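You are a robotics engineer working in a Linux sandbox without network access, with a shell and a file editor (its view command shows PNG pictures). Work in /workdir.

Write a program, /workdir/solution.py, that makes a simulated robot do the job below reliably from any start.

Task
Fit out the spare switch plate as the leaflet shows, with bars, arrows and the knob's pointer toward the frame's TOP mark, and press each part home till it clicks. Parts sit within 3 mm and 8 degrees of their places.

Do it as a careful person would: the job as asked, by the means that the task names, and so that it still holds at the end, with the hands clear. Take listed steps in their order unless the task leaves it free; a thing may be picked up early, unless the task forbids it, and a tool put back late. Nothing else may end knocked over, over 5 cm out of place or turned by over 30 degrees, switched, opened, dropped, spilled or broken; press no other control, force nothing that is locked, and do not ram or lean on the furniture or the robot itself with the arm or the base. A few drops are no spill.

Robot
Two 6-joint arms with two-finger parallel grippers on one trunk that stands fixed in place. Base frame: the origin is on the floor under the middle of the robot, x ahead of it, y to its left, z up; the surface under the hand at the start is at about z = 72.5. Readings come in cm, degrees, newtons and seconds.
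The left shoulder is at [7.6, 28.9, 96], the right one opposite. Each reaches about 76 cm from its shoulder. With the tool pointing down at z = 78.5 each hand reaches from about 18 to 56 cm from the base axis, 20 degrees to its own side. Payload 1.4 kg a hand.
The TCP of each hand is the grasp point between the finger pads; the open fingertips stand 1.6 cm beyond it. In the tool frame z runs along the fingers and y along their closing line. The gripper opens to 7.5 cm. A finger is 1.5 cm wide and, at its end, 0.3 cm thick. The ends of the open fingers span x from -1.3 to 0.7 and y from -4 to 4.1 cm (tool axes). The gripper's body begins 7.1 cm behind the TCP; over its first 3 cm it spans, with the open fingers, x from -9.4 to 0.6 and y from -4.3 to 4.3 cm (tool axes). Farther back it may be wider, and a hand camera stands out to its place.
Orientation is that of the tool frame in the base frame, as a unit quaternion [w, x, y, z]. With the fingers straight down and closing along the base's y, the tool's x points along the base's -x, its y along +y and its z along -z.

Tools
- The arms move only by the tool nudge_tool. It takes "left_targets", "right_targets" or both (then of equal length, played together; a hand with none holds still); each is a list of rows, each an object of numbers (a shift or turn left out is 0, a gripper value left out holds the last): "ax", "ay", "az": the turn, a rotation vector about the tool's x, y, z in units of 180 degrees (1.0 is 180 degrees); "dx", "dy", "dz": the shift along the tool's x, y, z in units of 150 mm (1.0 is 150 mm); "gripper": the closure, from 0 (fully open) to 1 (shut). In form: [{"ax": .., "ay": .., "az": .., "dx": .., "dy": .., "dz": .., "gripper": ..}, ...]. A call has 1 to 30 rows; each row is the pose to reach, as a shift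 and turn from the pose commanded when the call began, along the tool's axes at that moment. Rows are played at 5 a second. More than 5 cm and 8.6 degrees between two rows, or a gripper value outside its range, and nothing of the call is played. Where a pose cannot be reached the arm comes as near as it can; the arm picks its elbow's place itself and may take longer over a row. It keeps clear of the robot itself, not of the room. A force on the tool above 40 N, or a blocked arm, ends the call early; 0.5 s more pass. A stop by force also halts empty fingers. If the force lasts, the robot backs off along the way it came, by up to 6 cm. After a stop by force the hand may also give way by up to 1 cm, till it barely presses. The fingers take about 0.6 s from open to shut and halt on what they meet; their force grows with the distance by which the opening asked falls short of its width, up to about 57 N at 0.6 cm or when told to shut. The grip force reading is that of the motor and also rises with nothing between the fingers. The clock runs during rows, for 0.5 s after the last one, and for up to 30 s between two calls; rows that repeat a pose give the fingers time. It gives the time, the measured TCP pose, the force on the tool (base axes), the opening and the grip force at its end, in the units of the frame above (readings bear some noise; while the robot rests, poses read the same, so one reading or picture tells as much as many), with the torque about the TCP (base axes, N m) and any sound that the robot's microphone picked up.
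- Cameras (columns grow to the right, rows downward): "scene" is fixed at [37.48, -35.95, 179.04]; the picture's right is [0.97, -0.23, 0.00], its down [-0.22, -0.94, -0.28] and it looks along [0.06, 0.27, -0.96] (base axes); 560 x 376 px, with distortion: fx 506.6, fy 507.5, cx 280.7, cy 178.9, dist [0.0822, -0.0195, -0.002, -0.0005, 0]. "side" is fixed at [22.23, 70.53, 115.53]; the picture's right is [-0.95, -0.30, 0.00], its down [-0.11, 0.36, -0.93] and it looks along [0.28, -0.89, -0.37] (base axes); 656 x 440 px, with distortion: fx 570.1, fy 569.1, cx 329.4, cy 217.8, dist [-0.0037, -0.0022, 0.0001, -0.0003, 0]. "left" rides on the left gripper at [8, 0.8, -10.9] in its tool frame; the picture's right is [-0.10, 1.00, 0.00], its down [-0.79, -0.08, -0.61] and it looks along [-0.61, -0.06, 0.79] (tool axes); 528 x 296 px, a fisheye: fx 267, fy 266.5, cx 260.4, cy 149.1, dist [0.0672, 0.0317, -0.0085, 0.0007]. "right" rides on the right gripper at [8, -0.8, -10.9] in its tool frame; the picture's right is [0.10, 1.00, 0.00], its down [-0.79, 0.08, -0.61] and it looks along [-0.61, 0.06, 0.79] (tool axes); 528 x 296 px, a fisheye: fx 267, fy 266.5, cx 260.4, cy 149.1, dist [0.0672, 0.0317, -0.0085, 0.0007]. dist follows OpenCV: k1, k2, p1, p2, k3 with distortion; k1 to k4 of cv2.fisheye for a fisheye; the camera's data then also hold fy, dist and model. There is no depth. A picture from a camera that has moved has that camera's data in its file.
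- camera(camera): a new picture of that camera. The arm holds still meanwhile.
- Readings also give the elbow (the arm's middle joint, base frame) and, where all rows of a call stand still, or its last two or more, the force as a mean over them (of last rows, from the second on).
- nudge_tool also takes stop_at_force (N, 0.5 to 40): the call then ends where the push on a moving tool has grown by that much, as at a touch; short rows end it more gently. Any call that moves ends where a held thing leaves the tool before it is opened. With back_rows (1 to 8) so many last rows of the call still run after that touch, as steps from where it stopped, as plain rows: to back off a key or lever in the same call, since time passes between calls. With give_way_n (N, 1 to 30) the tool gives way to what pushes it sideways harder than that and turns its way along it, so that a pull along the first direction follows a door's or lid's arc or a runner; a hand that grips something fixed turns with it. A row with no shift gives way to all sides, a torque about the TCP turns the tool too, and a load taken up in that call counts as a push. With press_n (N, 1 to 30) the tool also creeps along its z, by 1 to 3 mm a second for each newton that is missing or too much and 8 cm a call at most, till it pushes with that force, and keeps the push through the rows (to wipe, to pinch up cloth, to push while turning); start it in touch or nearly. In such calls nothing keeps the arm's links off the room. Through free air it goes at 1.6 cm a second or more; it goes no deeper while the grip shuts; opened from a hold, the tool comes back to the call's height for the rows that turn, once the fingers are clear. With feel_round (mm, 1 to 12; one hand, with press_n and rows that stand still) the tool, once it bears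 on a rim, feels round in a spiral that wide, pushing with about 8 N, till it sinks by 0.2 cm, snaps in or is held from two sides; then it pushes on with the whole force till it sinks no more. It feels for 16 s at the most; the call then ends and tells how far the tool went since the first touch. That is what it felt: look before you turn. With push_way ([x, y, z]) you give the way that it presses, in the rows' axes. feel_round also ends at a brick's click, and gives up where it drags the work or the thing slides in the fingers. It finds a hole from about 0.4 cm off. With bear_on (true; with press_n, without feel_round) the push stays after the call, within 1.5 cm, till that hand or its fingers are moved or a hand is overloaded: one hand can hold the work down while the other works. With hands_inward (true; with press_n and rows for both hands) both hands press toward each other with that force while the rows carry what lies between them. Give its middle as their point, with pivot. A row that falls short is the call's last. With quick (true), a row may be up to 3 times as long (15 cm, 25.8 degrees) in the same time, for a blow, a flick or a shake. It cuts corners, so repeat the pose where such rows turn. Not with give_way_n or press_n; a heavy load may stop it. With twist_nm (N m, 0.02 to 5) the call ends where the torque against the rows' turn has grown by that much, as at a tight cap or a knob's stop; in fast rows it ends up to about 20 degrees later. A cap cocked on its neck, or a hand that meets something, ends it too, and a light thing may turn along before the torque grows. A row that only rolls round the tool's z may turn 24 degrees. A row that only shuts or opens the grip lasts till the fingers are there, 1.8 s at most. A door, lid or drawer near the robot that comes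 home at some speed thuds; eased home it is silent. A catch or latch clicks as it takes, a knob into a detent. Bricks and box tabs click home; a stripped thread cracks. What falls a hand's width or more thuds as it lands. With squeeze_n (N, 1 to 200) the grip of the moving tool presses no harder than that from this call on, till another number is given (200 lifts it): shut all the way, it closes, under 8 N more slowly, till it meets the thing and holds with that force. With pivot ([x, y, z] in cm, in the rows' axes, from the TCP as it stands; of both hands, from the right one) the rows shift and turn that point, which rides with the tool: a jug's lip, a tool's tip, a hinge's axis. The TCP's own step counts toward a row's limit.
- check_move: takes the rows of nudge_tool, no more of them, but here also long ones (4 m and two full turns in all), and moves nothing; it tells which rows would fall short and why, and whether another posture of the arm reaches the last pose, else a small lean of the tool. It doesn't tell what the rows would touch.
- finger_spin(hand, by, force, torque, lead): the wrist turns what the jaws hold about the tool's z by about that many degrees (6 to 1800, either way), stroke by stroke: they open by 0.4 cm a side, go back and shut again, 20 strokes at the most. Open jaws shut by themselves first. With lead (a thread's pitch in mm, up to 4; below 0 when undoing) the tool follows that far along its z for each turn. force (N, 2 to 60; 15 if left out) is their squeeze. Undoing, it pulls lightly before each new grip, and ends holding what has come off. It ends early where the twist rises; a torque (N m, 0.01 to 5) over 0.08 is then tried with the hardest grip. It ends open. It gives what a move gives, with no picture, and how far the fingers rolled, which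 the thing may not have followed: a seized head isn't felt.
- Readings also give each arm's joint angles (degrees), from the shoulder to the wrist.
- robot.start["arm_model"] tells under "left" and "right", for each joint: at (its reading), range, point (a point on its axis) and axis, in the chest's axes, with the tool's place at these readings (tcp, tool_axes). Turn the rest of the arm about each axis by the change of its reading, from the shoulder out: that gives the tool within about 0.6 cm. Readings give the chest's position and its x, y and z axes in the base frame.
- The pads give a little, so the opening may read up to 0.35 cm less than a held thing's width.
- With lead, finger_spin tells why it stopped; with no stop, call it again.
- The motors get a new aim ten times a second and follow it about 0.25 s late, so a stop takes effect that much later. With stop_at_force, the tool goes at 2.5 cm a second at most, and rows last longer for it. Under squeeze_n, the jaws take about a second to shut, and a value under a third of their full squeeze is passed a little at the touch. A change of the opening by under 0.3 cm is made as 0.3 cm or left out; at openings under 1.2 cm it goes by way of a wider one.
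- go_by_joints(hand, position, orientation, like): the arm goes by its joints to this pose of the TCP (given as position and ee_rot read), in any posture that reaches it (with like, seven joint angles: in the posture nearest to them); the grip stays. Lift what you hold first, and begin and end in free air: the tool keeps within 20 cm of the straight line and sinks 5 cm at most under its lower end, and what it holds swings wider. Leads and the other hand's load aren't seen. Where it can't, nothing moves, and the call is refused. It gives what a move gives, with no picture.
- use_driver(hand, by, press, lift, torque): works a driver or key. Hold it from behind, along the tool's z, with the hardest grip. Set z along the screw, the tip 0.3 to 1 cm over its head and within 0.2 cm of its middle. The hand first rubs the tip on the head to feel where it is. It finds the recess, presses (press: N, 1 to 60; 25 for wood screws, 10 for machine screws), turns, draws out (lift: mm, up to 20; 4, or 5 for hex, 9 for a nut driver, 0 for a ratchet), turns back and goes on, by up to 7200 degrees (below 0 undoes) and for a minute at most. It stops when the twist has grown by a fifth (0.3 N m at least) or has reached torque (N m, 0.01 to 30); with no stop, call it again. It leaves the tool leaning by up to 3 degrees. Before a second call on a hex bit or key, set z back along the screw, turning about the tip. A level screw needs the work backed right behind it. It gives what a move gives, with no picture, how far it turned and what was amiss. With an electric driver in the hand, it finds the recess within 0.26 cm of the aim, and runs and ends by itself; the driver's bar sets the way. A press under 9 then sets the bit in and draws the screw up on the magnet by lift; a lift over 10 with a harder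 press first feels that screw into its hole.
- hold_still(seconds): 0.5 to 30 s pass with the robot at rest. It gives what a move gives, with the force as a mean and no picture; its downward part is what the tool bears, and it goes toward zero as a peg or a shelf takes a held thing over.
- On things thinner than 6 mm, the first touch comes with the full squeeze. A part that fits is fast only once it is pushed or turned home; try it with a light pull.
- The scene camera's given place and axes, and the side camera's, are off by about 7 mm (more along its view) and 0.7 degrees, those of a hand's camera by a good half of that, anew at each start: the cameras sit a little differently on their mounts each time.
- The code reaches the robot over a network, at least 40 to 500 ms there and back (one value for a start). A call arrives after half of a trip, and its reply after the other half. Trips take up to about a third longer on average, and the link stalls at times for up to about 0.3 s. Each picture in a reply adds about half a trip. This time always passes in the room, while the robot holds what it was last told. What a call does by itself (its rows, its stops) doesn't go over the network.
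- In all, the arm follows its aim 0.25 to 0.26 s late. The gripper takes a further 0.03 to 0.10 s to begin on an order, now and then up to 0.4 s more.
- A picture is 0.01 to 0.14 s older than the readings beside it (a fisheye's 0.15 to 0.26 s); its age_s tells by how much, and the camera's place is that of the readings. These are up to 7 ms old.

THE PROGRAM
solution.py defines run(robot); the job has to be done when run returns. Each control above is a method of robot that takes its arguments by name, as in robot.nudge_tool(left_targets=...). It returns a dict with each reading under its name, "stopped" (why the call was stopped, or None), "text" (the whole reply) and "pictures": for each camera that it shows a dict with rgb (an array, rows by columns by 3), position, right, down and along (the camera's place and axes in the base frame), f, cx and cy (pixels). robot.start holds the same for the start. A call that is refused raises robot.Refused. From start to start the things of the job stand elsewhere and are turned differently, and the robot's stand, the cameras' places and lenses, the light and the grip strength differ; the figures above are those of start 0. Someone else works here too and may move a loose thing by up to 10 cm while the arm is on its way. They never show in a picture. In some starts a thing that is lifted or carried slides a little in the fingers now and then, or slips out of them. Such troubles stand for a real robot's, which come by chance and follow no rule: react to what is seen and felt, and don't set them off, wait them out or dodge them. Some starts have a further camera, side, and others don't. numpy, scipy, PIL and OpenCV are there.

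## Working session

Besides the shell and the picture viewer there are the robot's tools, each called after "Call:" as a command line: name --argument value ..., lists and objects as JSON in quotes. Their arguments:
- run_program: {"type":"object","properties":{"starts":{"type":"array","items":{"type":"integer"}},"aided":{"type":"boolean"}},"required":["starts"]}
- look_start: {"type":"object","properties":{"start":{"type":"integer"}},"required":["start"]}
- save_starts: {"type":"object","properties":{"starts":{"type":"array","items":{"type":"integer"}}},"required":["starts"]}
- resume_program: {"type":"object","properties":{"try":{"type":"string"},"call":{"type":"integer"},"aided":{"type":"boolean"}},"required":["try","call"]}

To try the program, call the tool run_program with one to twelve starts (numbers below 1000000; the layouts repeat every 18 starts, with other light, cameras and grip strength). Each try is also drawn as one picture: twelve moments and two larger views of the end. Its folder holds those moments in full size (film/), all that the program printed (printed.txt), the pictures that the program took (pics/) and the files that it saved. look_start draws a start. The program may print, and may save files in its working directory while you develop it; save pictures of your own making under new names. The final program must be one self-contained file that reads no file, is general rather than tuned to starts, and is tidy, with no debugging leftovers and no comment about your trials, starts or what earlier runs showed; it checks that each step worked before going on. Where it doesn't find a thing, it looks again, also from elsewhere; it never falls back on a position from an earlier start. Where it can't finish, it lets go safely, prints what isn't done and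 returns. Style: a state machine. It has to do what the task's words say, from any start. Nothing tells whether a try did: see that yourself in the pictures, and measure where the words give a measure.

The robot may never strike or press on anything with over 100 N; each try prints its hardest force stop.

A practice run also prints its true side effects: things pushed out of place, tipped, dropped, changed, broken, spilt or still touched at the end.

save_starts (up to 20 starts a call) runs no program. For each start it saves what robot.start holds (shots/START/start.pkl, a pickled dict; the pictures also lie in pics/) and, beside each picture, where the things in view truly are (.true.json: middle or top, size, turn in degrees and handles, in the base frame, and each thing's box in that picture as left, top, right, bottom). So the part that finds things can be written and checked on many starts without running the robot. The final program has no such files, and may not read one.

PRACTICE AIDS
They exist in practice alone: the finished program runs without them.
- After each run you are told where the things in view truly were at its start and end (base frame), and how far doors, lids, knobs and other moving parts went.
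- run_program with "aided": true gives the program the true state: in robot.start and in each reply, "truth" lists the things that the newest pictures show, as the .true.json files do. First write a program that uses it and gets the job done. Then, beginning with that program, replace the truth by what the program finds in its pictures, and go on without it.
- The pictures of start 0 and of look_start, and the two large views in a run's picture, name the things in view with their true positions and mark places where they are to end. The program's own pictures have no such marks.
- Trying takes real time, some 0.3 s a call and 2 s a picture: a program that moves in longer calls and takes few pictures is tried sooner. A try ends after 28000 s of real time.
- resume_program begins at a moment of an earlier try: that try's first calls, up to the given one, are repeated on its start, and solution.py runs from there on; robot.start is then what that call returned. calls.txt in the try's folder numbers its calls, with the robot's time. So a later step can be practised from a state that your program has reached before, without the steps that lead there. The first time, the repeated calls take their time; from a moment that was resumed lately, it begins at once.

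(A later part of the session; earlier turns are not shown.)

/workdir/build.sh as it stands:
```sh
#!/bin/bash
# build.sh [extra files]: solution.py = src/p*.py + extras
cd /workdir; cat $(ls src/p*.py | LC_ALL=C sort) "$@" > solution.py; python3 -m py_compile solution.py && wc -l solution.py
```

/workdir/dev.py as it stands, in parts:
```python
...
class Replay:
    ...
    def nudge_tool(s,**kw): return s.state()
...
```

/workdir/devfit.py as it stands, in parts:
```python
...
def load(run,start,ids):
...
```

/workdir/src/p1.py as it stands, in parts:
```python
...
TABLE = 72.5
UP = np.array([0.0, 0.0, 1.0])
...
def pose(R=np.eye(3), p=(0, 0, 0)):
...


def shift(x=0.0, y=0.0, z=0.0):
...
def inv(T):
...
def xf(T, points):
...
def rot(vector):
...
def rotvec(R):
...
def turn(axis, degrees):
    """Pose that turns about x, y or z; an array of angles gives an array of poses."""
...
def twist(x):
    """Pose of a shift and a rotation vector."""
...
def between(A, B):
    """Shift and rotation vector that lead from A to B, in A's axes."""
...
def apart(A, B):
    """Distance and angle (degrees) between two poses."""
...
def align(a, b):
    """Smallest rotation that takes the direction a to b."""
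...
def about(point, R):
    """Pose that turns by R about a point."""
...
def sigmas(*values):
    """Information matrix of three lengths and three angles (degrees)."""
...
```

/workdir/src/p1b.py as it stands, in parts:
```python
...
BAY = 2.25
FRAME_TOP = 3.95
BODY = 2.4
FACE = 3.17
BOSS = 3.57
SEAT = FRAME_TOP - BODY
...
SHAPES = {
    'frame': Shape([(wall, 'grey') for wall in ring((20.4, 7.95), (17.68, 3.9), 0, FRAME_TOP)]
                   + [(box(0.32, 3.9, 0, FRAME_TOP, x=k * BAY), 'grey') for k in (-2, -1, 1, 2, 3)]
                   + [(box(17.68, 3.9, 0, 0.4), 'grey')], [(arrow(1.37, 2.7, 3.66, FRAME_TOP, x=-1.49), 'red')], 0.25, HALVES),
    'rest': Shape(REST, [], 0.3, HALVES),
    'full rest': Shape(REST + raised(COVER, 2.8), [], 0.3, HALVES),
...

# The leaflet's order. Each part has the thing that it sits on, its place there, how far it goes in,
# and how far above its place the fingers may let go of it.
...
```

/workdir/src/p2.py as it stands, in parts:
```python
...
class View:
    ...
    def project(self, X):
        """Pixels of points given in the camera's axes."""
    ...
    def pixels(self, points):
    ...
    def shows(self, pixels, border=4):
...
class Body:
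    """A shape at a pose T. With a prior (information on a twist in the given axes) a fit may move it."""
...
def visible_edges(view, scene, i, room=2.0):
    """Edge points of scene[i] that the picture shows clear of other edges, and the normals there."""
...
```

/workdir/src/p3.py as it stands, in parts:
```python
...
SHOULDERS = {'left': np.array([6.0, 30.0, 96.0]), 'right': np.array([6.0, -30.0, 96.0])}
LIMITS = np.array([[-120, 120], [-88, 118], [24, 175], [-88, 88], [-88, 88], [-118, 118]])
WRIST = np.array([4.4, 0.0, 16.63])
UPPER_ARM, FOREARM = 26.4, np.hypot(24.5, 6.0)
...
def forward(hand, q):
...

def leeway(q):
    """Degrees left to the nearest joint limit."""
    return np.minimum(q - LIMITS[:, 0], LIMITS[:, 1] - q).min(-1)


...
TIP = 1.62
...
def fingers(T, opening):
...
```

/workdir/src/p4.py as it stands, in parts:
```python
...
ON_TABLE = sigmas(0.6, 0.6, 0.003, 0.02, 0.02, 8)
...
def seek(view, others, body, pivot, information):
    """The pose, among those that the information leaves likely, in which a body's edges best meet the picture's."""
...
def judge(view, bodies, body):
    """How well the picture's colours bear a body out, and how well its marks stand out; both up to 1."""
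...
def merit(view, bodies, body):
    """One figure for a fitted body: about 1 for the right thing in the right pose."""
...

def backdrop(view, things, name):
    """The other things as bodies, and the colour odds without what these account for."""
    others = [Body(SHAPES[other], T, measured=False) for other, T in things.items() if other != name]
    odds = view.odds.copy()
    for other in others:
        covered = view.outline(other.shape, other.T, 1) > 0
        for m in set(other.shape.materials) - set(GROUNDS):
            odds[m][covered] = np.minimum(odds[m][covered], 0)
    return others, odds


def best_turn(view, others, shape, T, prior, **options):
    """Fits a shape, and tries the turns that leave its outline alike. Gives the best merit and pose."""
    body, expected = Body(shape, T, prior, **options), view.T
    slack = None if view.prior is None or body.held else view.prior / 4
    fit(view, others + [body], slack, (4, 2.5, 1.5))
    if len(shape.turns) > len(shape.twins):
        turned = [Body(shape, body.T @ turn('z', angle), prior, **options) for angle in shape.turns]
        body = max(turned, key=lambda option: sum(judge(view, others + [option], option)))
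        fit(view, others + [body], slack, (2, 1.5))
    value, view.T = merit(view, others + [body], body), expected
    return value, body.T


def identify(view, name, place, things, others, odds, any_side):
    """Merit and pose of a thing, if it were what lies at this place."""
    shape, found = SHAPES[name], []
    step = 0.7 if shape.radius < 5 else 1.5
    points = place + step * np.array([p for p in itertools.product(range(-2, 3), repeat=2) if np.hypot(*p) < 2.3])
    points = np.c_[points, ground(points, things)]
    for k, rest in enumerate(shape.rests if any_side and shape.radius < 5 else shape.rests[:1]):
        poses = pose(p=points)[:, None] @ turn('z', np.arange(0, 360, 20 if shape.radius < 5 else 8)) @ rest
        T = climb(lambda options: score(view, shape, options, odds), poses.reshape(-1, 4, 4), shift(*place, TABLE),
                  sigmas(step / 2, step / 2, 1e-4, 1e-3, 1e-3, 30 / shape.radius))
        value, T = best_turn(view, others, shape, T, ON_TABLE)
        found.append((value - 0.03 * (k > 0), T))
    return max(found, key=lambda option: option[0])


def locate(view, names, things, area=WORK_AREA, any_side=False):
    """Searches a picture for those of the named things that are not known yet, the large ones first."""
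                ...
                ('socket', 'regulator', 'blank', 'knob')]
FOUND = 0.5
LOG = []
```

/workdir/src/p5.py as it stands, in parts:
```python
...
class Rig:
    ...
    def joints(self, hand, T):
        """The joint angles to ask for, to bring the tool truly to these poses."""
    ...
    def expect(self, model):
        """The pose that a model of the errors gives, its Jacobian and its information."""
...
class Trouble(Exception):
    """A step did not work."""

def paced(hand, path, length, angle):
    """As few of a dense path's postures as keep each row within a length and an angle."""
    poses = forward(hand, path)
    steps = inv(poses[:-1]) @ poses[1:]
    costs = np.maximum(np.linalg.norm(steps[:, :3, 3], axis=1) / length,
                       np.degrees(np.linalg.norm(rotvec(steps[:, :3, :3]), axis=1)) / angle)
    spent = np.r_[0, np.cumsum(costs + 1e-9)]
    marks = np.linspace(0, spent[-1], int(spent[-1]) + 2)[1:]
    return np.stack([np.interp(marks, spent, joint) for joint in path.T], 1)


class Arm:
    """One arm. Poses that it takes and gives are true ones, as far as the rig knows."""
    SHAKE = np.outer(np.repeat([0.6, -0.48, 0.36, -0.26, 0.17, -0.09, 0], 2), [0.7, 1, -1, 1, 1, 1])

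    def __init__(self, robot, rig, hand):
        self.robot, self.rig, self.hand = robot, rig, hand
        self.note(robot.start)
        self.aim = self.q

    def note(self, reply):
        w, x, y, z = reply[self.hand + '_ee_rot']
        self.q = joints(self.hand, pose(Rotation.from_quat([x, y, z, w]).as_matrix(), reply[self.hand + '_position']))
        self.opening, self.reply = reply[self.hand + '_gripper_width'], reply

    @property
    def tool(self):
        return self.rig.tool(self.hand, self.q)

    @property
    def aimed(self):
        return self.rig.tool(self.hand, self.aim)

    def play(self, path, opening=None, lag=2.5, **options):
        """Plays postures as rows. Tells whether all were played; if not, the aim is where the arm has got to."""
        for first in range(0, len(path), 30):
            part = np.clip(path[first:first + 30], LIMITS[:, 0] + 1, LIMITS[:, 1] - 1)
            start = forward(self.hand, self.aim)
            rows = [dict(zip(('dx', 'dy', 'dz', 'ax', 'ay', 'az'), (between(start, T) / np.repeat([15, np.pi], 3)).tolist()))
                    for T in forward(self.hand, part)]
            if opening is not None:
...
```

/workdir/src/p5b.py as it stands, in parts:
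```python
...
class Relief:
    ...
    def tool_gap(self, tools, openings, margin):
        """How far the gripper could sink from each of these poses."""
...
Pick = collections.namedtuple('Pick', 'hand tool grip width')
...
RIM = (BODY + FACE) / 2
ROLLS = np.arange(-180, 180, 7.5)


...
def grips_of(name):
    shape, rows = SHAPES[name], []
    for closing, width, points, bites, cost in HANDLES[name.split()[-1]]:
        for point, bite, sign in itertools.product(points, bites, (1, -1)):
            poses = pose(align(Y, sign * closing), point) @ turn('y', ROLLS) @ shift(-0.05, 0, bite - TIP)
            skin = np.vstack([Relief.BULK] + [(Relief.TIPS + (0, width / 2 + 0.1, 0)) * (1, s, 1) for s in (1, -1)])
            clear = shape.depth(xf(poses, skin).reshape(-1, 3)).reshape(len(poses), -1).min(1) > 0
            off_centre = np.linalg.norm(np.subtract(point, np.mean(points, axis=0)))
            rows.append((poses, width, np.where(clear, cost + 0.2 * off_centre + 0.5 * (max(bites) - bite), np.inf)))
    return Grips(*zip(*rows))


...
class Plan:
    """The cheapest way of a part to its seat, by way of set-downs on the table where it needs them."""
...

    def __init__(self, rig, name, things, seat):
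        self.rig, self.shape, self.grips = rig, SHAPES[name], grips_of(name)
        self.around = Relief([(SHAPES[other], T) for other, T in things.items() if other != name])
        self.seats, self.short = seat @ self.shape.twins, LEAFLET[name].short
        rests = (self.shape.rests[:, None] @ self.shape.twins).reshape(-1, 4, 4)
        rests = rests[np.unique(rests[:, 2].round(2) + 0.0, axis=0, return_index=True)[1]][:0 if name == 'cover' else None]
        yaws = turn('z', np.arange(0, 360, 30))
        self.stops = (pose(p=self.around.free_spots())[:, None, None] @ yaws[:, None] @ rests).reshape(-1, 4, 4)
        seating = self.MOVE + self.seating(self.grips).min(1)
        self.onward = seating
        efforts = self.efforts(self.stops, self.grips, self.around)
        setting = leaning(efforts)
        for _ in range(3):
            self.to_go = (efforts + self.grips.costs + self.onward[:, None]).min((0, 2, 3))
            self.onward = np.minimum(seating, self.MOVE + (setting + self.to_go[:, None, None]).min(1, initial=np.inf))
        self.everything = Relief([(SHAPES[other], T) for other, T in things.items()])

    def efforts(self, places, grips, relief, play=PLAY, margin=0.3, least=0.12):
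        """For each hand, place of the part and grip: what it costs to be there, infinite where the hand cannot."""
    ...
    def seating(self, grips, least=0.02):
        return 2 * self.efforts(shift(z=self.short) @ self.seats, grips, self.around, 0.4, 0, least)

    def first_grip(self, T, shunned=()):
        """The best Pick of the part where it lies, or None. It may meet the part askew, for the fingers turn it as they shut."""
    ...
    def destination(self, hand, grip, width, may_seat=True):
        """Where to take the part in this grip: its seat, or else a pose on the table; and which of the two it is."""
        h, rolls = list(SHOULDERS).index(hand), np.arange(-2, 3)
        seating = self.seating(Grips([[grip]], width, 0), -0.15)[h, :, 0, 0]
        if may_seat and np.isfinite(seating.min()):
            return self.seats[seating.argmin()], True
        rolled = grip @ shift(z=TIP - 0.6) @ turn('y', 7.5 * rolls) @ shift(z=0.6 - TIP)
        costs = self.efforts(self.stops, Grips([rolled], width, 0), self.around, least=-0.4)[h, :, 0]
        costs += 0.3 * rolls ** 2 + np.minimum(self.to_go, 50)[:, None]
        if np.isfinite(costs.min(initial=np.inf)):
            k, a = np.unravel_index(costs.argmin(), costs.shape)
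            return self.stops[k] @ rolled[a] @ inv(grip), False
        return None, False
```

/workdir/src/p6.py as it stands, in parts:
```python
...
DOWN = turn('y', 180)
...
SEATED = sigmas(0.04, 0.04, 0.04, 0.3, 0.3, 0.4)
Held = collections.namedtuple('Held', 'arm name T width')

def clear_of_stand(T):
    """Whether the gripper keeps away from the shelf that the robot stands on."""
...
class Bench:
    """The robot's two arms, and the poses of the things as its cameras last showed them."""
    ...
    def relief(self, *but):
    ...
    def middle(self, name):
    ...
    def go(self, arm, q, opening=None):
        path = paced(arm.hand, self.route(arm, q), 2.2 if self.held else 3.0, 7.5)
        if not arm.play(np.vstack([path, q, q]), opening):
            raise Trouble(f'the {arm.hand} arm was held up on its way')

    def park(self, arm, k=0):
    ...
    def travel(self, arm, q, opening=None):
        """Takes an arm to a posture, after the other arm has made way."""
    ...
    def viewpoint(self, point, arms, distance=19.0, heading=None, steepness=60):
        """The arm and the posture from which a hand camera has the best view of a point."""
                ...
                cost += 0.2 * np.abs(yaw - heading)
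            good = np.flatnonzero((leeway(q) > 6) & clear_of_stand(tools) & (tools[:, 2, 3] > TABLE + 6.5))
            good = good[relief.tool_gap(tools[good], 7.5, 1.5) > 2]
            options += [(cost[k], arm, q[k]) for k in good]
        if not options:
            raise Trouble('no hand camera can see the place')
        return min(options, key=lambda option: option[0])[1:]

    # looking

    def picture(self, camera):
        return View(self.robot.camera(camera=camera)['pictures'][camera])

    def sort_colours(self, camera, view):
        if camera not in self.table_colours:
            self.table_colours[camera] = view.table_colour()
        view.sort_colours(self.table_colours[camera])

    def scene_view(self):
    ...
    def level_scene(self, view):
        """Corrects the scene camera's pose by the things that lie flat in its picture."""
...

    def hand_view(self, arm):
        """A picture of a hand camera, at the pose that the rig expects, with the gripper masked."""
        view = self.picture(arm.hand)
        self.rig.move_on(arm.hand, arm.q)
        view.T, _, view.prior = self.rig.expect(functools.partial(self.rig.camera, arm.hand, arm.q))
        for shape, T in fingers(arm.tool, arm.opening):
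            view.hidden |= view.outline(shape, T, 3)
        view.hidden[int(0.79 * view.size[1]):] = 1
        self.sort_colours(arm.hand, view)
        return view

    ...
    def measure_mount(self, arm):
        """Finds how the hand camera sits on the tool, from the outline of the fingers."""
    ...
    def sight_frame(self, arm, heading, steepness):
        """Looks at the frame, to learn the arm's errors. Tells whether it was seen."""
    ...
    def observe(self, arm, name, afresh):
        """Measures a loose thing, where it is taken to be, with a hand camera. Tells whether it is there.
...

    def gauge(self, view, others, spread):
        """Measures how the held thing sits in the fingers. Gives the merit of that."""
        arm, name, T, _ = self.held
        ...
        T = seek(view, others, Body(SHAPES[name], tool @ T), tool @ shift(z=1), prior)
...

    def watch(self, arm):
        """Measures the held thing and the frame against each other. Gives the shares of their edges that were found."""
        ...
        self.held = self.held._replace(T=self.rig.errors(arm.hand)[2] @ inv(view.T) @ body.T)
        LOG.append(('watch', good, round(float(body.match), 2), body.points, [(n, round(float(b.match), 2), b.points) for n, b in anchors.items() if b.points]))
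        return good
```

```bash
cd /workdir
python3 - <<'EOF'
s=open('src/p3.py').read()
s=s.replace('''def leeway(q):''','''def within_limits(q):
    """The nearest postures that the joints allow. An elbow that is too straight is bent about the line to the wrist."""
    q = q + np.maximum(LIMITS[2, 0] + 1 - q[..., 2:3], 0) * [0, -0.49, 1, -0.51, 0, 0]
    return np.clip(q, LIMITS[:, 0] + 1, LIMITS[:, 1] - 1)


def pushing(hand, q, point, force):
    """The posture to aim at, for an arm that stays in the posture q to press at a point of its tool with a force."""
    levers = (xf(forward(hand, q + 0.01 * np.eye(6)), point) - xf(forward(hand, q), point)) / np.radians(0.01)
    return q + np.degrees(levers @ force / STIFFNESS)


def leeway(q):''')
s=s.replace('''WRIST = np.array''','''STIFFNESS = np.array([8000, 8000, 8000, 1000, 1000, 1000])  # N cm per radian
WRIST = np.array''')
open('src/p3.py','w').write(s)

s=open('src/p5.py').read()
a=s.index('def paced('); 
s=s[:a]+'''def paced(hand, path, length, angle):
    """As few of a dense path's postures as keep each row within a length and an angle."""
    path = within_limits(path)
    poses = forward(hand, path)
    steps = inv(poses[:-1]) @ poses[1:]
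    costs = np.maximum(np.linalg.norm(steps[:, :3, 3], axis=1) / length,
                       np.degrees(np.linalg.norm(rotvec(steps[:, :3, :3]), axis=1)) / angle)
    spent = np.r_[0, np.cumsum(costs + 1e-9)]
    marks = np.linspace(0, spent[-1], int(spent[-1]) + 2)[1:]
    return np.stack([np.interp(marks, spent, joint) for joint in path.T], 1)


class Arm:
    """One arm. Poses that it takes and gives are true ones, as far as the rig knows."""
    SHAKE = np.outer(np.repeat([0.6, -0.48, 0.36, -0.26, 0.17, -0.09, 0], 2), [0.7, 1, -1, 1, 1, 1])

    def __init__(self, robot, rig, hand):
        self.robot, self.rig, self.hand, self.clicks = robot, rig, hand, 0
        self.note(robot.start)
        self.aim = self.q

    def note(self, reply):
        w, x, y, z = reply[self.hand + '_ee_rot']
        self.q = joints(self.hand, pose(Rotation.from_quat([x, y, z, w]).as_matrix(), reply[self.hand + '_position']))
        self.opening, self.reply = reply[self.hand + '_gripper_width'], reply
        self.clicks += reply['text'].count('click')

    @property
    def tool(self):
        return self.rig.tool(self.hand, self.q)

    @property
    def aimed(self):
        return self.rig.tool(self.hand, self.aim)

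    def play(self, path, opening=None, lag=3.0):
        """Plays postures as rows. If the arm is stopped or lags too far, it aims at where it has got to."""
        for first in range(0, len(path), 30):
            part = within_limits(np.array(path[first:first + 30]))
            start = forward(self.hand, self.aim)
            rows = [dict(zip(('dx', 'dy', 'dz', 'ax', 'ay', 'az'), (between(start, T) / np.repeat([15, np.pi], 3)).tolist()))
                    for T in forward(self.hand, part)]
            if opening is not None:
                rows = [dict(row, gripper=float(np.clip(1 - opening / 7.5, 0, 1))) for row in rows]
            self.note(self.robot.nudge_tool(**{self.hand + '_targets': rows}))
            self.aim = part[-1]
            if self.reply['stopped'] or apart(self.aimed, self.tool)[0] > lag:
                self.aim = self.q
                raise Trouble(self.reply['stopped'] or f'the {self.hand} arm fell short')

    def straight(self, A, B):
        """Dense postures along the straight way between two poses."""
        return self.rig.joints(self.hand, A @ twist(np.linspace(0, 1, 25)[:, None] * between(A, B)))

    def line(self, *poses, step=2.0, opening=None, lag=3.0):
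        """Goes straight from pose to pose."""
        legs = [paced(self.hand, self.straight(A, B), step, 5) for A, B in zip((self.aimed,) + poses, poses)]
        self.play(np.vstack(legs), opening, lag)

    def settle(self, T):
        """Goes the short way to a pose. A fading shake frees the joints from their friction there."""
        path = paced(self.hand, self.straight(self.aimed, T), 2.0, 5)
        self.play(np.vstack([path, path[-1] + self.SHAKE]))
        self.aim = self.q

    def relax(self):
        """Takes back whatever the arm presses with."""
        self.play(paced(self.hand, np.linspace(self.aim, self.q, 25), 2.5, 6))

    def press(self, point, force):
        """Presses straight down with a point of the tool, harder and harder till it clicks. Tells whether it did."""
        clicks = self.clicks
        for share in np.linspace(0, 1, int(force / 3) + 1)[1:]:
            aim = pushing(self.hand, self.q, point, -share * force * UP)
            self.play(paced(self.hand, np.linspace(self.aim, aim, 25), 1.2, 4), lag=np.inf)
            LOG.append(('press', round(share * force, 1), xf(self.tool, point), self.reply[self.hand + '_contact_force'], self.clicks - clicks))
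            if self.clicks > clicks:
                break
        self.relax()
        return self.clicks > clicks

    def grip(self, opening):
        self.play([self.aim] * 4, opening)
'''
open('src/p5.py','w').write(s)

s=open('src/p6.py').read()
s=s.replace('''        if not arm.play(np.vstack([path, q, q]), opening):
            raise Trouble(f'the {arm.hand} arm was held up on its way')
''','''        arm.play(np.vstack([path, q, q]), opening)
''')
open('src/p6.py','w').write(s)

s=open('src/p1b.py').read()
a=s.index("# The leaflet's order.")
s=s[:a]+'''# How a part goes in: how far, how far above its place the fingers may let go of it, and its slant (degrees) and offset
# along x and y as it meets the rim. A slanted part dips in with one corner, and then slides till that corner bears.
# A part that goes over its seat has negative slants. Last, where the fingertips press it and how far they are apart.
Fit = collections.namedtuple('Fit', 'depth short slants offsets spots opening')
FITS = {
    'socket': Fit(BODY, 0.9, (4.5, 4.5), (0.3, 0.3), [(0, 0, FACE)], 0),
    'regulator': Fit(BODY, 0.9, (4.5, 4.5), (0.3, 0.3), [(0, 0, FACE)], 2.0),
    'switch': Fit(BODY, 0.9, (7, 4.5), (0.13, 0.3), [(0, 0, BOSS)], 0),
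    'blank': Fit(BODY, 0.9, (7, 4.5), (0.2, 0.3), [(0, 0, FACE)], 0),
    'cover': Fit(FACE - BODY, 0.6, (0, -5), (0, 0.4), [(0, -3.3, 0.6), (0, 3.3, 0.6), (-9.9, 0, 0.6), (9.9, 0, 0.6)], 0),
    'rocker': Fit(BOSS - FACE, 0.1, (-6, -3), (0.15, 0.25), [(0, 0, 0.75)], 0),
    'guard': Fit(0.65, 0.1, (3, 3), (0.1, 0.1), [(0, 0, 0.92)], 1.8),
    'knob': Fit(0.88, 0.1, (-5, -5), (0.1, 0.1), [(0, 0, 1.48)], 0),
}

# The leaflet's order. Each part has the thing that it sits on, and its place there.
LEAFLET = {
    'socket': ('frame', shift(-3 * BAY, 0, SEAT)),
    'regulator': ('frame', shift(0, 0, SEAT)),
    'blue switch': ('frame', shift(-1.5 * BAY, 0, SEAT)),
    'yellow switch': ('frame', shift(1.5 * BAY, 0, SEAT)),
    'red switch': ('frame', shift(2.5 * BAY, 0, SEAT)),
    'blank': ('frame', shift(3.5 * BAY, 0, SEAT)),
    'cover': ('frame', shift(z=FRAME_TOP)),
    'blue rocker': ('blue switch', shift(z=FACE)),
    'yellow rocker': ('yellow switch', shift(z=FACE)),
    'red rocker': ('red switch', shift(z=FACE)),
    'guard': ('socket', shift(z=FACE - 0.65)),
    'knob': ('regulator', shift(z=FACE)),
}


def kind(name):
    return name.split()[-1]


def seat_of(name, things):
    base, place = LEAFLET[name]
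    return things[base] @ place


def way_in(name, side):
    """A part's poses, from its seat's: above the rim, on it, slid along it, and in. It comes from one side along y."""
    depth, short, slants, offsets, _, _ = FITS[kind(name)]
    along = np.sign(offsets) * (1, side)
    slant = pose(rot(np.radians([slants[1] * side, -slants[0], 0])))
    return np.array([shift(*along * offsets, depth + 1.6) @ slant, shift(*along * offsets, depth - 0.6) @ slant,
                     shift(*-0.9 * along, depth - 0.7) @ slant, shift(*-0.3 * along, short - 0.8)])
'''
open('src/p1b.py','w').write(s)

s=open('src/p5b.py').read()
s=s.replace("HANDLES[name.split()[-1]]","HANDLES[kind(name)]")
s=s.replace('''    def __init__(self, rig, name, things, seat):
        self.rig, self.shape, self.grips = rig, SHAPES[name], grips_of(name)''','''    def __init__(self, rig, name, things):
        self.rig, self.name, self.shape, self.grips = rig, name, SHAPES[name], grips_of(name)''')
s=s.replace('''        self.seats, self.short = seat @ self.shape.twins, LEAFLET[name].short
''','''        self.seat = seat_of(name, things)
''')
s=s.replace("seating = self.MOVE + self.seating(self.grips).min(1)","seating = self.MOVE + self.seating(self.grips).min((1, 2))")
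s=s.replace('''        return 2 * self.efforts(shift(z=self.short) @ self.seats, grips, self.around, 0.4, 0, least)
''','''        """The costs of seating the part, for each hand, side that it comes from, turn that leaves it alike, and grip."""
        fit, twins = FITS[kind(self.name)], self.shape.twins
        deepest = self.efforts(self.seat @ shift(z=fit.short) @ twins, grips, self.around, 0.4, 0, least)
        costs = np.stack([deepest + self.efforts(self.seat @ shift(z=-1.0) @ way_in(self.name, side)[0] @ twins, grips, self.around, 0, 0, least)
                          for side in SIDES], 1)
        if self.name == 'cover':
            gripped = (twins[:, None, None] @ grips.poses @ shift(z=TIP))[..., 1, 3]
            costs = np.where(np.multiply.outer(SIDES, gripped) < 0, costs, np.inf)
        return costs
''')
s=s.replace('''        """Where to take the part in this grip: its seat, or else a pose on the table; and which of the two it is."""''','''        """The poses that take the part in this grip into its seat; or else its one pose on the table; or none."""''')
s=s.replace('''[h, :, 0, 0]
        if may_seat and np.isfinite(seating.min()):
            return self.seats[seating.argmin()], True
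''','''[h, :, :, 0, 0]
        if may_seat and np.isfinite(seating.min()):
            side, twin = np.unravel_index(seating.argmin(), seating.shape)
            return self.seat @ way_in(self.name, SIDES[side]) @ self.shape.twins[twin]
''')
s=s.replace('''            return self.stops[k] @ rolled[a] @ inv(grip), False
        return None, False
''','''            T = self.stops[k] @ rolled[a] @ inv(grip)
            return [shift(z=TABLE - xf(T, self.shape.corners)[:, 2].min()) @ T]
        return []
''')
s=s.replace("ROLLS = np.arange(-180, 180, 7.5)","ROLLS = np.arange(-180, 180, 7.5)\nSIDES = (1, -1)")
open('src/p5b.py','w').write(s)
EOF
cat tp.py; cat dev.py | head -60
```

```text
exec(open('dev.py').read())
L=pickle.load(open('layouts.pkl','rb')); rig=Rig()
L[7]['frame']=shift(48,17.7,TABLE)@turn('z',-90); L[9]['frame']=shift(48,7.7,TABLE)@turn('z',-90)
def desc(T): return '%d/%d'%(np.degrees(np.arcsin(-T[2,0])),np.degrees(np.arcsin(T[2,1])))
for i in map(int,sys.argv[1:]):
    th=dict(L[i]); line=[]; t=time.time()
    for n,st in LEAFLET.items():
        seat=th[st.base]@shift(*st.place); out=f'{n}({th[n][0,3]:.0f},{th[n][1,3]:.0f})'
        for k in range(4):
            p=Plan(rig,n,th,seat); g=p.first_grip(th[n])
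            if g is None: out+=' NONE!'; break
            h,TT,G,w=g; sw=apart(TT,th[n]@G)[1]; c=leeway(rig.joints(h,TT)); D,final=p.destination(h,G,w)
            if D is None: out+=' NODEST!'; break
            out+=f' {h[0]}{w:.1f}{"~%d"%sw if sw>1 else ""}[{desc(TT)}>{desc(D@G)}]'+(f'c{c:.0f}' if k==0 else '')
            if final: break
            th[n]=min(p.stops,key=lambda S:apart(S,D)[0]+apart(S,D)[1]/10)
        th[n]=seat; line+=[out] if '!' in out or '~' in out or c<8 else []
    print(i,round(time.time()-t),'s',' | '.join(line),flush=True)
import pickle,json,glob,sys,time
for f in sorted(glob.glob('/workdir/src/p*.py')): exec(compile(open(f).read(),f,'exec'))
np.set_printoptions(precision=2,suppress=True,linewidth=180)
from show import grid
NAMES={'socket module':'socket','fan regulator':'regulator','blank module':'blank','regulator knob':'knob','socket guard':'guard','plate cover':'cover','cover rest':'rest','rocker board':'board'}
for c in('red','yellow','blue'): NAMES[c+' switch module']=c+' switch'; NAMES[c+' barred rocker']=c+' rocker'
def true_poses(things):
    out={}
    for t in things:
        n=NAMES.get(t['name'])
        if n is None: continue
        T=turn('z',t['yaw'])@turn('y',-t['tilt']); T[:3,3]=np.array(t['centre'])-T[:3,:3]@SHAPES[n].centre+[0,0,-.08 if n=='cover' else 0]; out[n]=T
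    if 'board' not in out and 'red rocker' in out: out['board']=out['red rocker']@shift(z=-1.68)
    return out
def truth(start):
    return true_poses([t for f in glob.glob(f'/workdir/shots/{start}/pics/*.true.json') for t in json.load(open(f))['things']])
def shot(i): return pickle.load(open(f'/workdir/shots/{i}/start.pkl','rb'))
def bright(img): return (np.clip(img[...,::-1]/255*1.4,0,1)**.75*255).astype(np.uint8)
def overlay(view,items,scale=2):
    im=cv2.resize(bright(view.image),None,fx=scale,fy=scale,interpolation=cv2.INTER_CUBIC); scene=[(s,inv(view.T)@T) for s,T in items]
    for i,(sh,T) in enumerate(scene):
        idx,n=visible_edges(view,scene,i,.3)
        for u in view.project(xf(T,sh.edge[idx])): cv2.circle(im,tuple(np.round(((u+.5)*scale-.5)*8).astype(int)),6,[(0,0,255),(0,255,0),(255,0,255),(0,255,255)][i%4],-1,cv2.LINE_AA,3)
    return im
def reading(s,h):
    w,x,y,z=s[h+'_ee_rot']; return pose(Rotation.from_quat([x,y,z,w]).as_matrix(),s[h+'_position'])
def scene_view(s):
    v=View(s['pictures']['scene'])
    for h in SHOULDERS:
        T=reading(s,h)
        for sh,P in gripper(T,7.5)+list(zip(LINKS,links(h,joints(h,T)))): v.hidden|=v.outline(sh,P,8)
    v.sort_colours(v.table_colour()); return v
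def pose_error(n,T,G):
    sy=[0,180] if n.split()[-1] in('switch','blank','cover','board','rest','stack') else [0]
    c=SHAPES[n].centre; return np.linalg.norm(xf(T,c)-xf(G,c)),min(apart(T@turn('z',a),G)[1] for a in sy)
class Replay:
    """hands out the recorded pictures in order; moves jump to the recorded readings"""
    def __init__(s,run): s.log=pickle.load(open(glob.glob(f'runs/{run}*/rec.pkl')[0],'rb')); s.start=s.log[0][2]; s.k=0; s.cams=[i for i,e in enumerate(s.log) if e[0]=='camera']
    def state(s): return next(e[2] for e in s.log[s.cams[min(s.k,len(s.cams)-1)]::-1] if 'left_position' in e[2])
    def nudge_tool(s,**kw): return s.state()
    def camera(s,camera): s.k+=1; return s.log[s.cams[s.k-1]][2]
def replay_bench(run):
    r=Replay(run); b=Bench(r)
    def jump(*a,**k):
        for arm in b.arms.values(): arm.note(r.state()); arm.aim=arm.q
        return True
    b.go=jump
    for arm in b.arms.values(): arm.play=jump
    return r,b
```

```bash
cd /workdir; python3 - <<'EOF'
s=open('src/p4.py').read()
s=s.replace('''def best_turn(view, others, shape, T, prior, **options):
    """Fits a shape, and tries the turns that leave its outline alike. Gives the best merit and pose."""''','''def best_turn(view, others, shape, T, prior, trust=0.2, **options):
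    """Fits a shape, and tries the turns that leave its outline alike, trusting the given one. Gives the best merit and pose."""''')
s=s.replace("key=lambda option: sum(judge(view, others + [option], option)))","key=lambda option: sum(judge(view, others + [option], option)) + trust * (option is turned[0]))")
s=s.replace("value, T = best_turn(view, others, shape, T, ON_TABLE)","value, T = best_turn(view, others, shape, T, ON_TABLE, 0)")
open('src/p4.py','w').write(s)

s=open('src/p6.py').read()
s=s.replace('''    # looking
''','''    def fingertips(self, point, opening):
        """The arm, the tool's pose and its point of touch that are best for pressing on a point."""
        yaw, pitch = np.array(list(itertools.product(range(0, 360, 15), (-32, -24, -16, -8, 8, 16, 24, 32, 40)))).T
        touches = np.c_[np.where(pitch > 0, 0.65, -0.55), 0 * pitch, np.full(len(pitch), TIP)]
        tools = pose(p=point) @ turn('z', yaw) @ turn('y', -pitch) @ DOWN @ pose(p=-touches)
        gaps, options = self.relief().tool_gap(shift(z=0.5) @ tools, opening, 0.4), []
        for arm, k in itertools.product(self.arms.values(), np.flatnonzero((gaps > 0.2) & clear_of_stand(tools))):
            q = self.rig.joints(arm.hand, tools[k])
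            aim = pushing(arm.hand, q, touches[k], -PRESS * UP)
            slack = leeway(np.array([q, aim, self.rig.joints(arm.hand, shift(z=4) @ tools[k])])).min()
            cost = (pitch[k] / 25) ** 2 + np.abs(aim - q)[3:].sum() / 15 + max(16 - slack, 0) ** 2 / 40 + 5 * max(0.45 - gaps[k], 0)
            options += [(cost + 0.01 * np.abs(q - arm.aim).sum(), arm, tools[k], touches[k])] * int(slack > 3)
        if not options:
            raise Trouble('no hand can press there')
        return min(options, key=lambda option: option[0])[1:]

    # looking
''')
s=s.replace("Held = collections","LOOSE = sigmas(0.15, 0.15, 0.4, 3, 3, 3)\nPRESS = 30.0\nHeld = collections")
s=s.replace('''    def hand_view(self, arm):''','''    def recheck(self, view):
        """Forgets the loose things that the scene camera plainly shows to be gone."""
        for name in set(self.things) - {'frame', *self.seated}:
            shape, T = SHAPES[name], self.things[name]
            if view.shows(view.pixels(xf(T, shape.corners)), 8).all():
                value, now = best_turn(view, backdrop(view, self.things, name)[0], shape, T, ON_TABLE)
                LOG.append(('recheck', name, round(float(value), 2), round(float(apart(T, now)[0]), 2)))
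                if value < FOUND - 0.1 or apart(T, now)[0] > 1:
                    del self.things[name]

    def hand_view(self, arm):''')
s=s.replace('''        LOG.append(('watch', good, round(float(body.match), 2), body.points, [(n, round(float(b.match), 2), b.points) for n, b in anchors.items() if b.points]))
        return good
''','''        LOG.append(('watch', good, round(float(body.match), 2), body.points, [(n, round(float(b.match), 2), b.points) for n, b in anchors.items() if b.points]))
        return good and body.match > 0.6

    def inspect(self, arm, name):
        """Measures a part that has been let go in its place, against the frame. Tells whether it is there."""
        view, shape, anchors = self.hand_view(arm), SHAPES[name], list(self.anchors(name).values())
        self.refine(arm, view, anchors)
        view.T, _, view.prior = self.rig.expect(functools.partial(self.rig.camera, arm.hand, arm.q))
        T = seek(view, anchors, Body(shape, self.things[name]), shift(*self.middle(name)), LOOSE)
        body = Body(shape, T, LOOSE)
        self.refine(arm, view, [body] + anchors, (3, 2, 1.5))
        value = merit(view, [body] + anchors, body)
        LOG.append(('inspect', name, round(float(value), 2), round(float(body.match), 2), body.points, between(seat_of(name, self.things), body.T) * [1, 1, 1, 57.3, 57.3, 57.3]))
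        self.things[name] = body.T
        return body.match > 0.6
''')
open('src/p6.py','w').write(s)
EOF
cat > src/p7.py <<'EOF'


# ---------------------------------------------------------------- the job

class Job:
    """The state machine. Each state is a method that gives the next one."""
    PATIENCE = 10

    def __init__(self, robot):
        self.bench = Bench(robot)
        self.rig, self.things = self.bench.rig, self.bench.things
        self.name = self.arm = self.plan = self.way = None
        self.counts, self.shunned = collections.Counter(), []

    def run(self, state):
        while state:
            try:
                self.counts[state.__name__] += 1
                state = state() if self.counts[state.__name__] <= self.PATIENCE else self.finish()
            except (Trouble, self.bench.robot.Refused) as trouble:
                print(f'{self.name or "setting up"}: {trouble}')
                state = self.recover

    def find_all(self, parking):
        for arm in self.bench.arms.values():
            self.bench.park(arm, parking)
        view = self.bench.scene_view()
        self.bench.recheck(view)
        locate(view, THINGS, self.things, any_side=self.name is not None)
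        return view

    def let_go(self, play):
        arm, name, T, width = self.bench.held
        arm.relax()
        self.things[name], self.bench.held = arm.tool @ T, None
        arm.grip(max(width + play, 1.3))
        arm.line(shift(z=4.5) @ arm.aimed, step=1.2)

    # the states

    def calibrate(self):
        """Finds the things, and learns the errors of both arms from the frame."""
        bench = self.bench
        for arm in bench.arms.values():
            bench.measure_mount(arm)
        view = self.find_all(1 - self.counts['calibrate'] % 2)
        if 'frame' not in self.things:
            raise Trouble('the frame is not to be seen')
        bench.level_scene(view)
        for hand, arm in bench.arms.items():
            side = np.sign(SHOULDERS[hand][1])
            if sum(bench.sight_frame(arm, side * heading, steep) for heading, steep in ((-80, 50), (-20, 60), (30, 70), (-40, 35))) < 2:
                del self.things['frame']
                raise Trouble(f'the {hand} camera does not find the frame')
        return self.choose

    def choose(self):
        """Takes the leaflet's next part."""
        self.name = next((name for name in LEAFLET if name not in self.bench.seated), None)
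        self.counts, self.shunned = collections.Counter(), []
        return self.survey if self.name else self.finish

    def survey(self):
        """Looks over the table, and searches for whatever is no longer where it was."""
        self.bench.recheck(self.bench.scene_view())
        if set(THINGS) - set(self.things):
            self.find_all(0)
        if self.name not in self.things:
            self.find_all(1)
        return self.look if self.name in self.things else self.sweep

    def sweep(self):
        """Searches the table with the hand cameras."""
        bench = self.bench
        for y, x in [(y, x) for k, y in enumerate(range(-45, 46, 18)) for x in (32, 50, 68)[::(-1) ** k]]:
            arm, q = bench.viewpoint(np.array([x, y, TABLE]), bench.arms.values(), 27.0)
            bench.travel(arm, q, 7.5)
            locate(bench.hand_view(arm), THINGS, self.things, (x - 11, x + 11, y - 11, y + 11), True)
            if self.name in self.things:
                return self.look
        raise Trouble('it is not to be found')

    def look(self):
        """Measures the part from close by."""
        arm, q = self.bench.viewpoint(self.bench.middle(self.name), self.bench.arms.values())
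        self.bench.travel(arm, q, 7.5)
        if self.bench.observe(arm, self.name, True):
            return self.grasp
        return self.sweep if self.counts['survey'] % 3 == 0 else self.survey

    def grasp(self):
        """Takes the part in the grip that leads best to its seat."""
        bench, name, before = self.bench, self.name, self.things[self.name]
        self.plan = Plan(self.rig, name, self.things)
        pick = self.plan.first_grip(before, self.shunned)
        if pick is None:
            raise Trouble('no hand can take it')
        arm = self.arm = bench.arms[pick.hand]
        LOG.append(('pick', pick.hand, pick.width, self.rig.joints(pick.hand, pick.tool), xf(pick.grip, (0, 0, TIP)), pick.grip[:3, 2]))
        bench.travel(arm, self.rig.joints(pick.hand, shift(z=4.5) @ pick.tool), 7.5)
        if not bench.observe(arm, name, False):
            self.shunned.append(pick)
            return self.survey
        if not np.less(apart(before, self.things[name]), (1.0, 8)).all():
            return self.look
        tool = self.things[name] @ inv(before) @ pick.tool
        arm.grip(pick.width + Plan.PLAY + 0.3)
        arm.line(shift(z=-0.15) @ tool, step=1.0)
        if apart(arm.tool, tool)[0] > 0.25:
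            arm.line(arm.aimed @ inv(arm.tool) @ tool)
        miss = (inv(arm.tool) @ tool)[:3, 3]
        self.shunned.append(pick)
        if np.linalg.norm(miss) > 0.6:
            raise Trouble('the fingers do not get round it')
        arm.grip(0)
        LOG.append(('gripped', miss, arm.opening))
        if not -0.45 < arm.opening - pick.width < 0.3:
            arm.grip(max(arm.opening, pick.width) + Plan.PLAY)
            raise Trouble('the fingers did not shut on it as they should')
        del self.things[name]
        bench.held = Held(arm, name, pose(p=miss * (1, 0, 1)) @ inv(pick.grip), arm.opening)
        arm.line(shift(z=4.5) @ arm.aimed, step=1.0)
        self.shunned.pop()
        return self.carry

    def carry(self):
        """Sees how the part sits in the fingers, and takes it to its seat or to where it is to be gripped anew."""
        bench, arm = self.bench, self.arm
        bench.measure_held()
        self.way = self.plan.destination(arm.hand, inv(bench.held.T), bench.held.width, self.counts['insert'] % 5 < 4)
        if not len(self.way):
            raise Trouble('it can be put down nowhere')
        bench.travel(arm, self.rig.joints(arm.hand, shift(z=2.0) @ self.way[0] @ inv(bench.held.T)))
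        if bench.measure_held() > 0.4:
            return self.carry
        return self.insert if len(self.way) > 1 else self.set_down

    def set_down(self):
        """Puts the part on the table."""
        tool, shape = self.way[0] @ inv(self.bench.held.T), SHAPES[self.name]
        self.arm.line(shift(z=0.8) @ tool, step=1.0)
        self.arm.line(shift(z=-0.6) @ tool, step=0.4)
        self.let_go(Plan.PLAY)
        self.things[self.name] = at_rest(shape, self.things[self.name])
        self.shunned = []
        return self.look

    def insert(self):
        """Steers the part over its seat, and slides it in."""
        bench, arm, fit = self.bench, self.arm, FITS[kind(self.name)]
        bench.watch(arm)
        arm.settle(self.way[0] @ inv(bench.held.T))
        if not bench.watch(arm):
            return self.carry
        seat = seat_of(self.name, self.things)
        LOG.append(('hover', between(self.way[0], arm.tool @ bench.held.T) * [1, 1, 1, 57.3, 57.3, 57.3]))
        arm.line(*self.way[1:] @ inv(bench.held.T), step=0.35)
        LOG.append(('in', between(seat, arm.tool @ bench.held.T) * [1, 1, 1, 57.3, 57.3, 57.3], arm.reply[arm.hand + '_contact_force']))
        if fit.short < 0.5 and arm.press(bench.held.T[:3, 3], PRESS):
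            self.let_go(0.6)
            return self.check
        bench.watch(arm)
        height = (inv(seat) @ arm.tool @ bench.held.T)[2, 3]
        LOG.append(('seen', between(seat, arm.tool @ bench.held.T) * [1, 1, 1, 57.3, 57.3, 57.3]))
        if height < max(0.5 * fit.depth, fit.short + 0.1):
            self.let_go(0.6)
            return self.press
        arm.line(shift(z=2.5) @ arm.tool, step=0.8)
        return self.carry

    def press(self):
        """Presses the part home with the fingertips."""
        bench, name, fit = self.bench, self.name, FITS[kind(self.name)]
        spot = fit.spots[(self.counts['press'] - 1) % len(fit.spots)]
        seen, self.things[name] = self.things[name], seat_of(name, self.things)
        arm, tool, touch = bench.fingertips(xf(self.things[name], spot), fit.opening)
        self.arm, self.things[name] = arm, seen
        LOG.append(('tips', arm.hand, self.rig.joints(arm.hand, tool)))
        bench.travel(arm, self.rig.joints(arm.hand, shift(z=4.0) @ tool), 4.5)
        if not bench.inspect(arm, name):
            return self.check
        arm.grip(fit.opening)
        arm.line(shift(z=-0.3) @ tool, step=0.8)
        arm.press(touch, PRESS)
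        arm.line(shift(z=4.0) @ tool, step=1.2)
        return self.check

    def check(self):
        """Sees whether the part sits in its place."""
        bench, name = self.bench, self.name
        seat = seat_of(name, self.things)
        self.arm.grip(7.5)
        there = bench.inspect(self.arm, name)
        if not there:
            self.arm, q = bench.viewpoint(bench.middle(name), bench.arms.values())
            bench.travel(self.arm, q, 7.5)
            there = bench.inspect(self.arm, name)
        if not there:
            del self.things[name]
            return self.survey
        seat = min(seat @ SHAPES[name].twins, key=lambda T: apart(T, self.things[name])[1])
        off = between(seat, self.things[name])
        if np.hypot(*off[:2]) > 0.3 or np.degrees(np.linalg.norm(off[3:])) > 8:
            return self.grasp
        if off[2] > 0.15:
            return self.press
        self.things[name] = seat
        bench.seated.append(name)
        return self.choose

    def recover(self):
        """Gets clear after a step that failed."""
        bench = self.bench
        if bench.held and bench.held.arm.opening < min(bench.held.width - 0.3, 0.25):
            bench.held = None
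        for arm in bench.arms.values():
            if arm.tool[2, 3] < TABLE + 9:
                arm.line(shift(z=4.0) @ arm.aimed, step=1.0)
        return self.carry if bench.held else self.survey if self.name else self.calibrate

    def finish(self):
        """Lets go, takes the hands clear, and tells what is not done."""
        for arm in self.bench.arms.values():
            self.bench.park(arm)
        left = [name for name in LEAFLET if name not in self.bench.seated]
        print('Not fitted: ' + ', '.join(left) if left else 'The switch plate is fitted out.')


def run(robot):
    job = Job(robot)
    job.run(job.calibrate)
EOF
python3 - <<'EOF'
s=open('/workdir/src/p6.py').read()
a=s.index('    def gauge('); b=s.index('    def watch(')
s=s[:a]+'''    def measure_held(self):
        """Measures how the held thing sits in the fingers. Gives how far its corners lie from where they were thought to."""
        arm, name, before, _ = self.held
        view, shape, tries = self.hand_view(arm), SHAPES[name], []
        for spread in (1, 2.5):
            prior = sigmas(*np.multiply([0.3, 0.12, 0.3, 2.5, 5, 2.5], spread))
            T = seek(view, [], Body(shape, arm.tool @ before), arm.tool @ shift(z=1), prior)
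            tries.append(best_turn(view, [], shape, T, prior, axes=arm.tool[:3, :3], held=True))
            if tries[-1][0] > FOUND + 0.15:
                break
        value, T = max(tries, key=lambda entry: entry[0])
        LOG.append(('held', [round(float(t[0]), 2) for t in tries], between(before, inv(arm.tool) @ T) * [1, 1, 1, 57.3, 57.3, 57.3], arm.opening))
        if value < FOUND - 0.15:
            raise Trouble('it is not to be seen in the fingers')
        self.held = self.held._replace(T=inv(arm.tool) @ T)
        return np.linalg.norm(xf(self.held.T, shape.corners) - xf(before, shape.corners), axis=1).mean()

'''+s[b:]
open('/workdir/src/p6.py','w').write(s)
s=open('/workdir/src/p4.py').read()
s=s.replace('''def backdrop(''','''def at_rest(shape, T):
    """The pose on the table into which a shape falls when it is let go."""
    rests = (shape.rests[:, None] @ shape.twins).reshape(-1, 4, 4)
    rest = rests[np.argmax(rests[:, 2, :3] @ T[2, :3])]
    centre = xf(T, shape.centre)
    T = about(centre, align(T[:3, :3] @ rest[2, :3], UP)) @ T
    return shift(z=TABLE + xf(rest, shape.centre)[2] - centre[2]) @ T


def backdrop(''')
s=s.replace("FOUND = 0.5\n","THINGS = ['frame', 'rest', 'board', *LEAFLET]\nFOUND = 0.5\n")
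open('/workdir/src/p4.py','w').write(s)
EOF
cat > x/rec.py <<'EOF'

import pickle, time, os
np.set_printoptions(precision=2,suppress=True,linewidth=200)
S6=np.array([1,1,1,57.3,57.3,57.3])
def flush():
    rc=[l for l in LOG if l[0]=='recheck']
    if rc: print('    recheck',' '.join(f'{l[1]}:{l[2]}/{l[3]}' for l in sorted(rc,key=lambda l:l[2])[:4]))
    for l in LOG:
        if l[0]!='recheck': print('   ',*l)
    LOG.clear()
def say(*a): flush(); print(*a)
class Recorder:
    """dev only"""
    def __init__(s,robot): s.r=robot; s.start=robot.start; s.Refused=robot.Refused; s.n=0; s.log=[]; s.t=robot.start['t']
    def __getattr__(s,n):
        def call(**kw):
            r=getattr(s.r,n)(**kw); s.n+=1; s.log.append((n,kw,{k:v for k,v in r.items() if k!='pictures'})); s.t=r.get('t',s.t)
            odd={k:v for k,v in r.items() if k not in('t','pictures','text','stopped') and not k.startswith(('left_','right_','chest')) and 'joints allow' not in k}
            if odd and n!='camera': LOG.append(('ODD',s.n,odd))
            return r
        return call
    def save(s): pickle.dump(s.log,open('rec.pkl','wb'))
def bright(img): return (np.clip(img[...,::-1]/255*1.4,0,1)**.75*255).astype(np.uint8)
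def overlay(view,items,scale=2):
    im=cv2.resize(bright(view.image),None,fx=scale,fy=scale,interpolation=cv2.INTER_CUBIC); scene=[(s,inv(view.T)@T) for s,T in items]
    for i,(sh,T) in enumerate(scene):
        idx,n=visible_edges(view,scene,i,.3)
        for u in view.project(xf(T,sh.edge[idx])): cv2.circle(im,tuple(np.round(((u+.5)*scale-.5)*8).astype(int)),5,(0,255,0) if i==0 else (0,0,255),-1,cv2.LINE_AA,3)
    return im
_refine=Bench.refine
def refine(s,arm,view,bodies,*a,**k):
    g=_refine(s,arm,view,bodies,*a,**k); cv2.imwrite(f'o{s.robot.n:04d}.jpg',overlay(view,[(b.shape,b.T) for b in bodies])[:470,150:900]); return g
Bench.refine=refine
_hv=Bench.hand_view
def hand_view(s,arm): s.last=_hv(s,arm); return s.last
Bench.hand_view=hand_view
_mh=Bench.measure_held
def measure_held(s):
    try: return _mh(s)
    finally: cv2.imwrite(f'o{s.robot.n:04d}.jpg',overlay(s.last,[(SHAPES[s.held.name],s.held.arm.tool@s.held.T)])[:470,150:900])
Bench.measure_held=measure_held
def keep(job,state):
    b=job.bench; h=b.held and (b.held.arm.hand,)+tuple(b.held[1:]); os.makedirs('st',exist_ok=True)
    pickle.dump(dict(things=b.things,seated=b.seated,tc=b.table_colours,se=b.scene_error,rig=b.rig.__dict__,held=h,aims={k:a.aim for k,a in b.arms.items()},n=b.robot.n,state=state,
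        name=job.name,arm=job.arm and job.arm.hand,way=job.way,counts=job.counts,shunned=[tuple(p) for p in job.shunned]),open(f'st/{b.robot.n}.pkl','wb'))
def restore(job,path):
    d=pickle.load(open(path,'rb')); b=job.bench; b.things.update(d['things']); b.seated,b.table_colours,b.scene_error=d['seated'],d['tc'],d['se']; b.rig.__dict__.update(d['rig'])
    h=d['held']; b.held=h and Held(b.arms[h[0]],*h[1:]); b.robot.n=d['n']
    for k,a in b.arms.items(): a.aim=d['aims'][k]
    job.name,job.arm,job.way,job.counts,job.shunned=d['name'],b.arms.get(d['arm']),d['way'],d['counts'],[Pick(*p) for p in d['shunned']]
    if job.name and h: job.plan=Plan(b.rig,job.name,b.things)
    return getattr(job,d['state'])
def werr(A,B):
    """B relative to A in world axes"""
    return np.r_[B[:3,3]-A[:3,3],np.degrees(rotvec(B[:3,:3]@A[:3,:3].T))]
class Stop(Exception): pass
CFG={}
def traced(name):
    f=getattr(Job,name)
    def g(s):
        say(f'[{s.bench.robot.n} t={s.bench.robot.t:.0f} cpu={time.process_time():.0f}] {s.name} {name}'); keep(s,name)
        if name=='recover':
            CFG['troubles']=CFG.get('troubles',99)-1
            if CFG['troubles']<0: raise Stop
        if (s.name,name)==CFG.get('until') or s.counts[name]>CFG.get('repeat',99): raise Stop
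        try: return f(s)
        finally: flush()
    g.__name__=name; setattr(Job,name,g)
for _n in [n for n in vars(Job) if n[0]!='_' and callable(getattr(Job,n)) and getattr(Job,n).__code__.co_argcount==1 and not isinstance(vars(Job)[n],property)]: traced(_n)
def run(robot):
    robot=Recorder(robot); job=Job(robot)
    try: job.run(restore(job,'/workdir/runs/%s/st/%d.pkl'%CFG['resume']) if 'resume' in CFG else job.calibrate)
    except Stop: say('STOPPED')
    finally: flush(); robot.save()
EOF
cat > go.sh <<'EOF'
#!/bin/bash
# go.sh "python dict items for CFG"
cd /workdir; echo "CFG.update($1)" > x/cfg.py; ./build.sh x/rec.py x/cfg.py; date
EOF
chmod +x go.sh; ./go.sh "until=('yellow switch','survey'),troubles=1,repeat=4"; python3 -c "import solution"
```

```text
1753 solution.py
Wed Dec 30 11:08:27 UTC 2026
```

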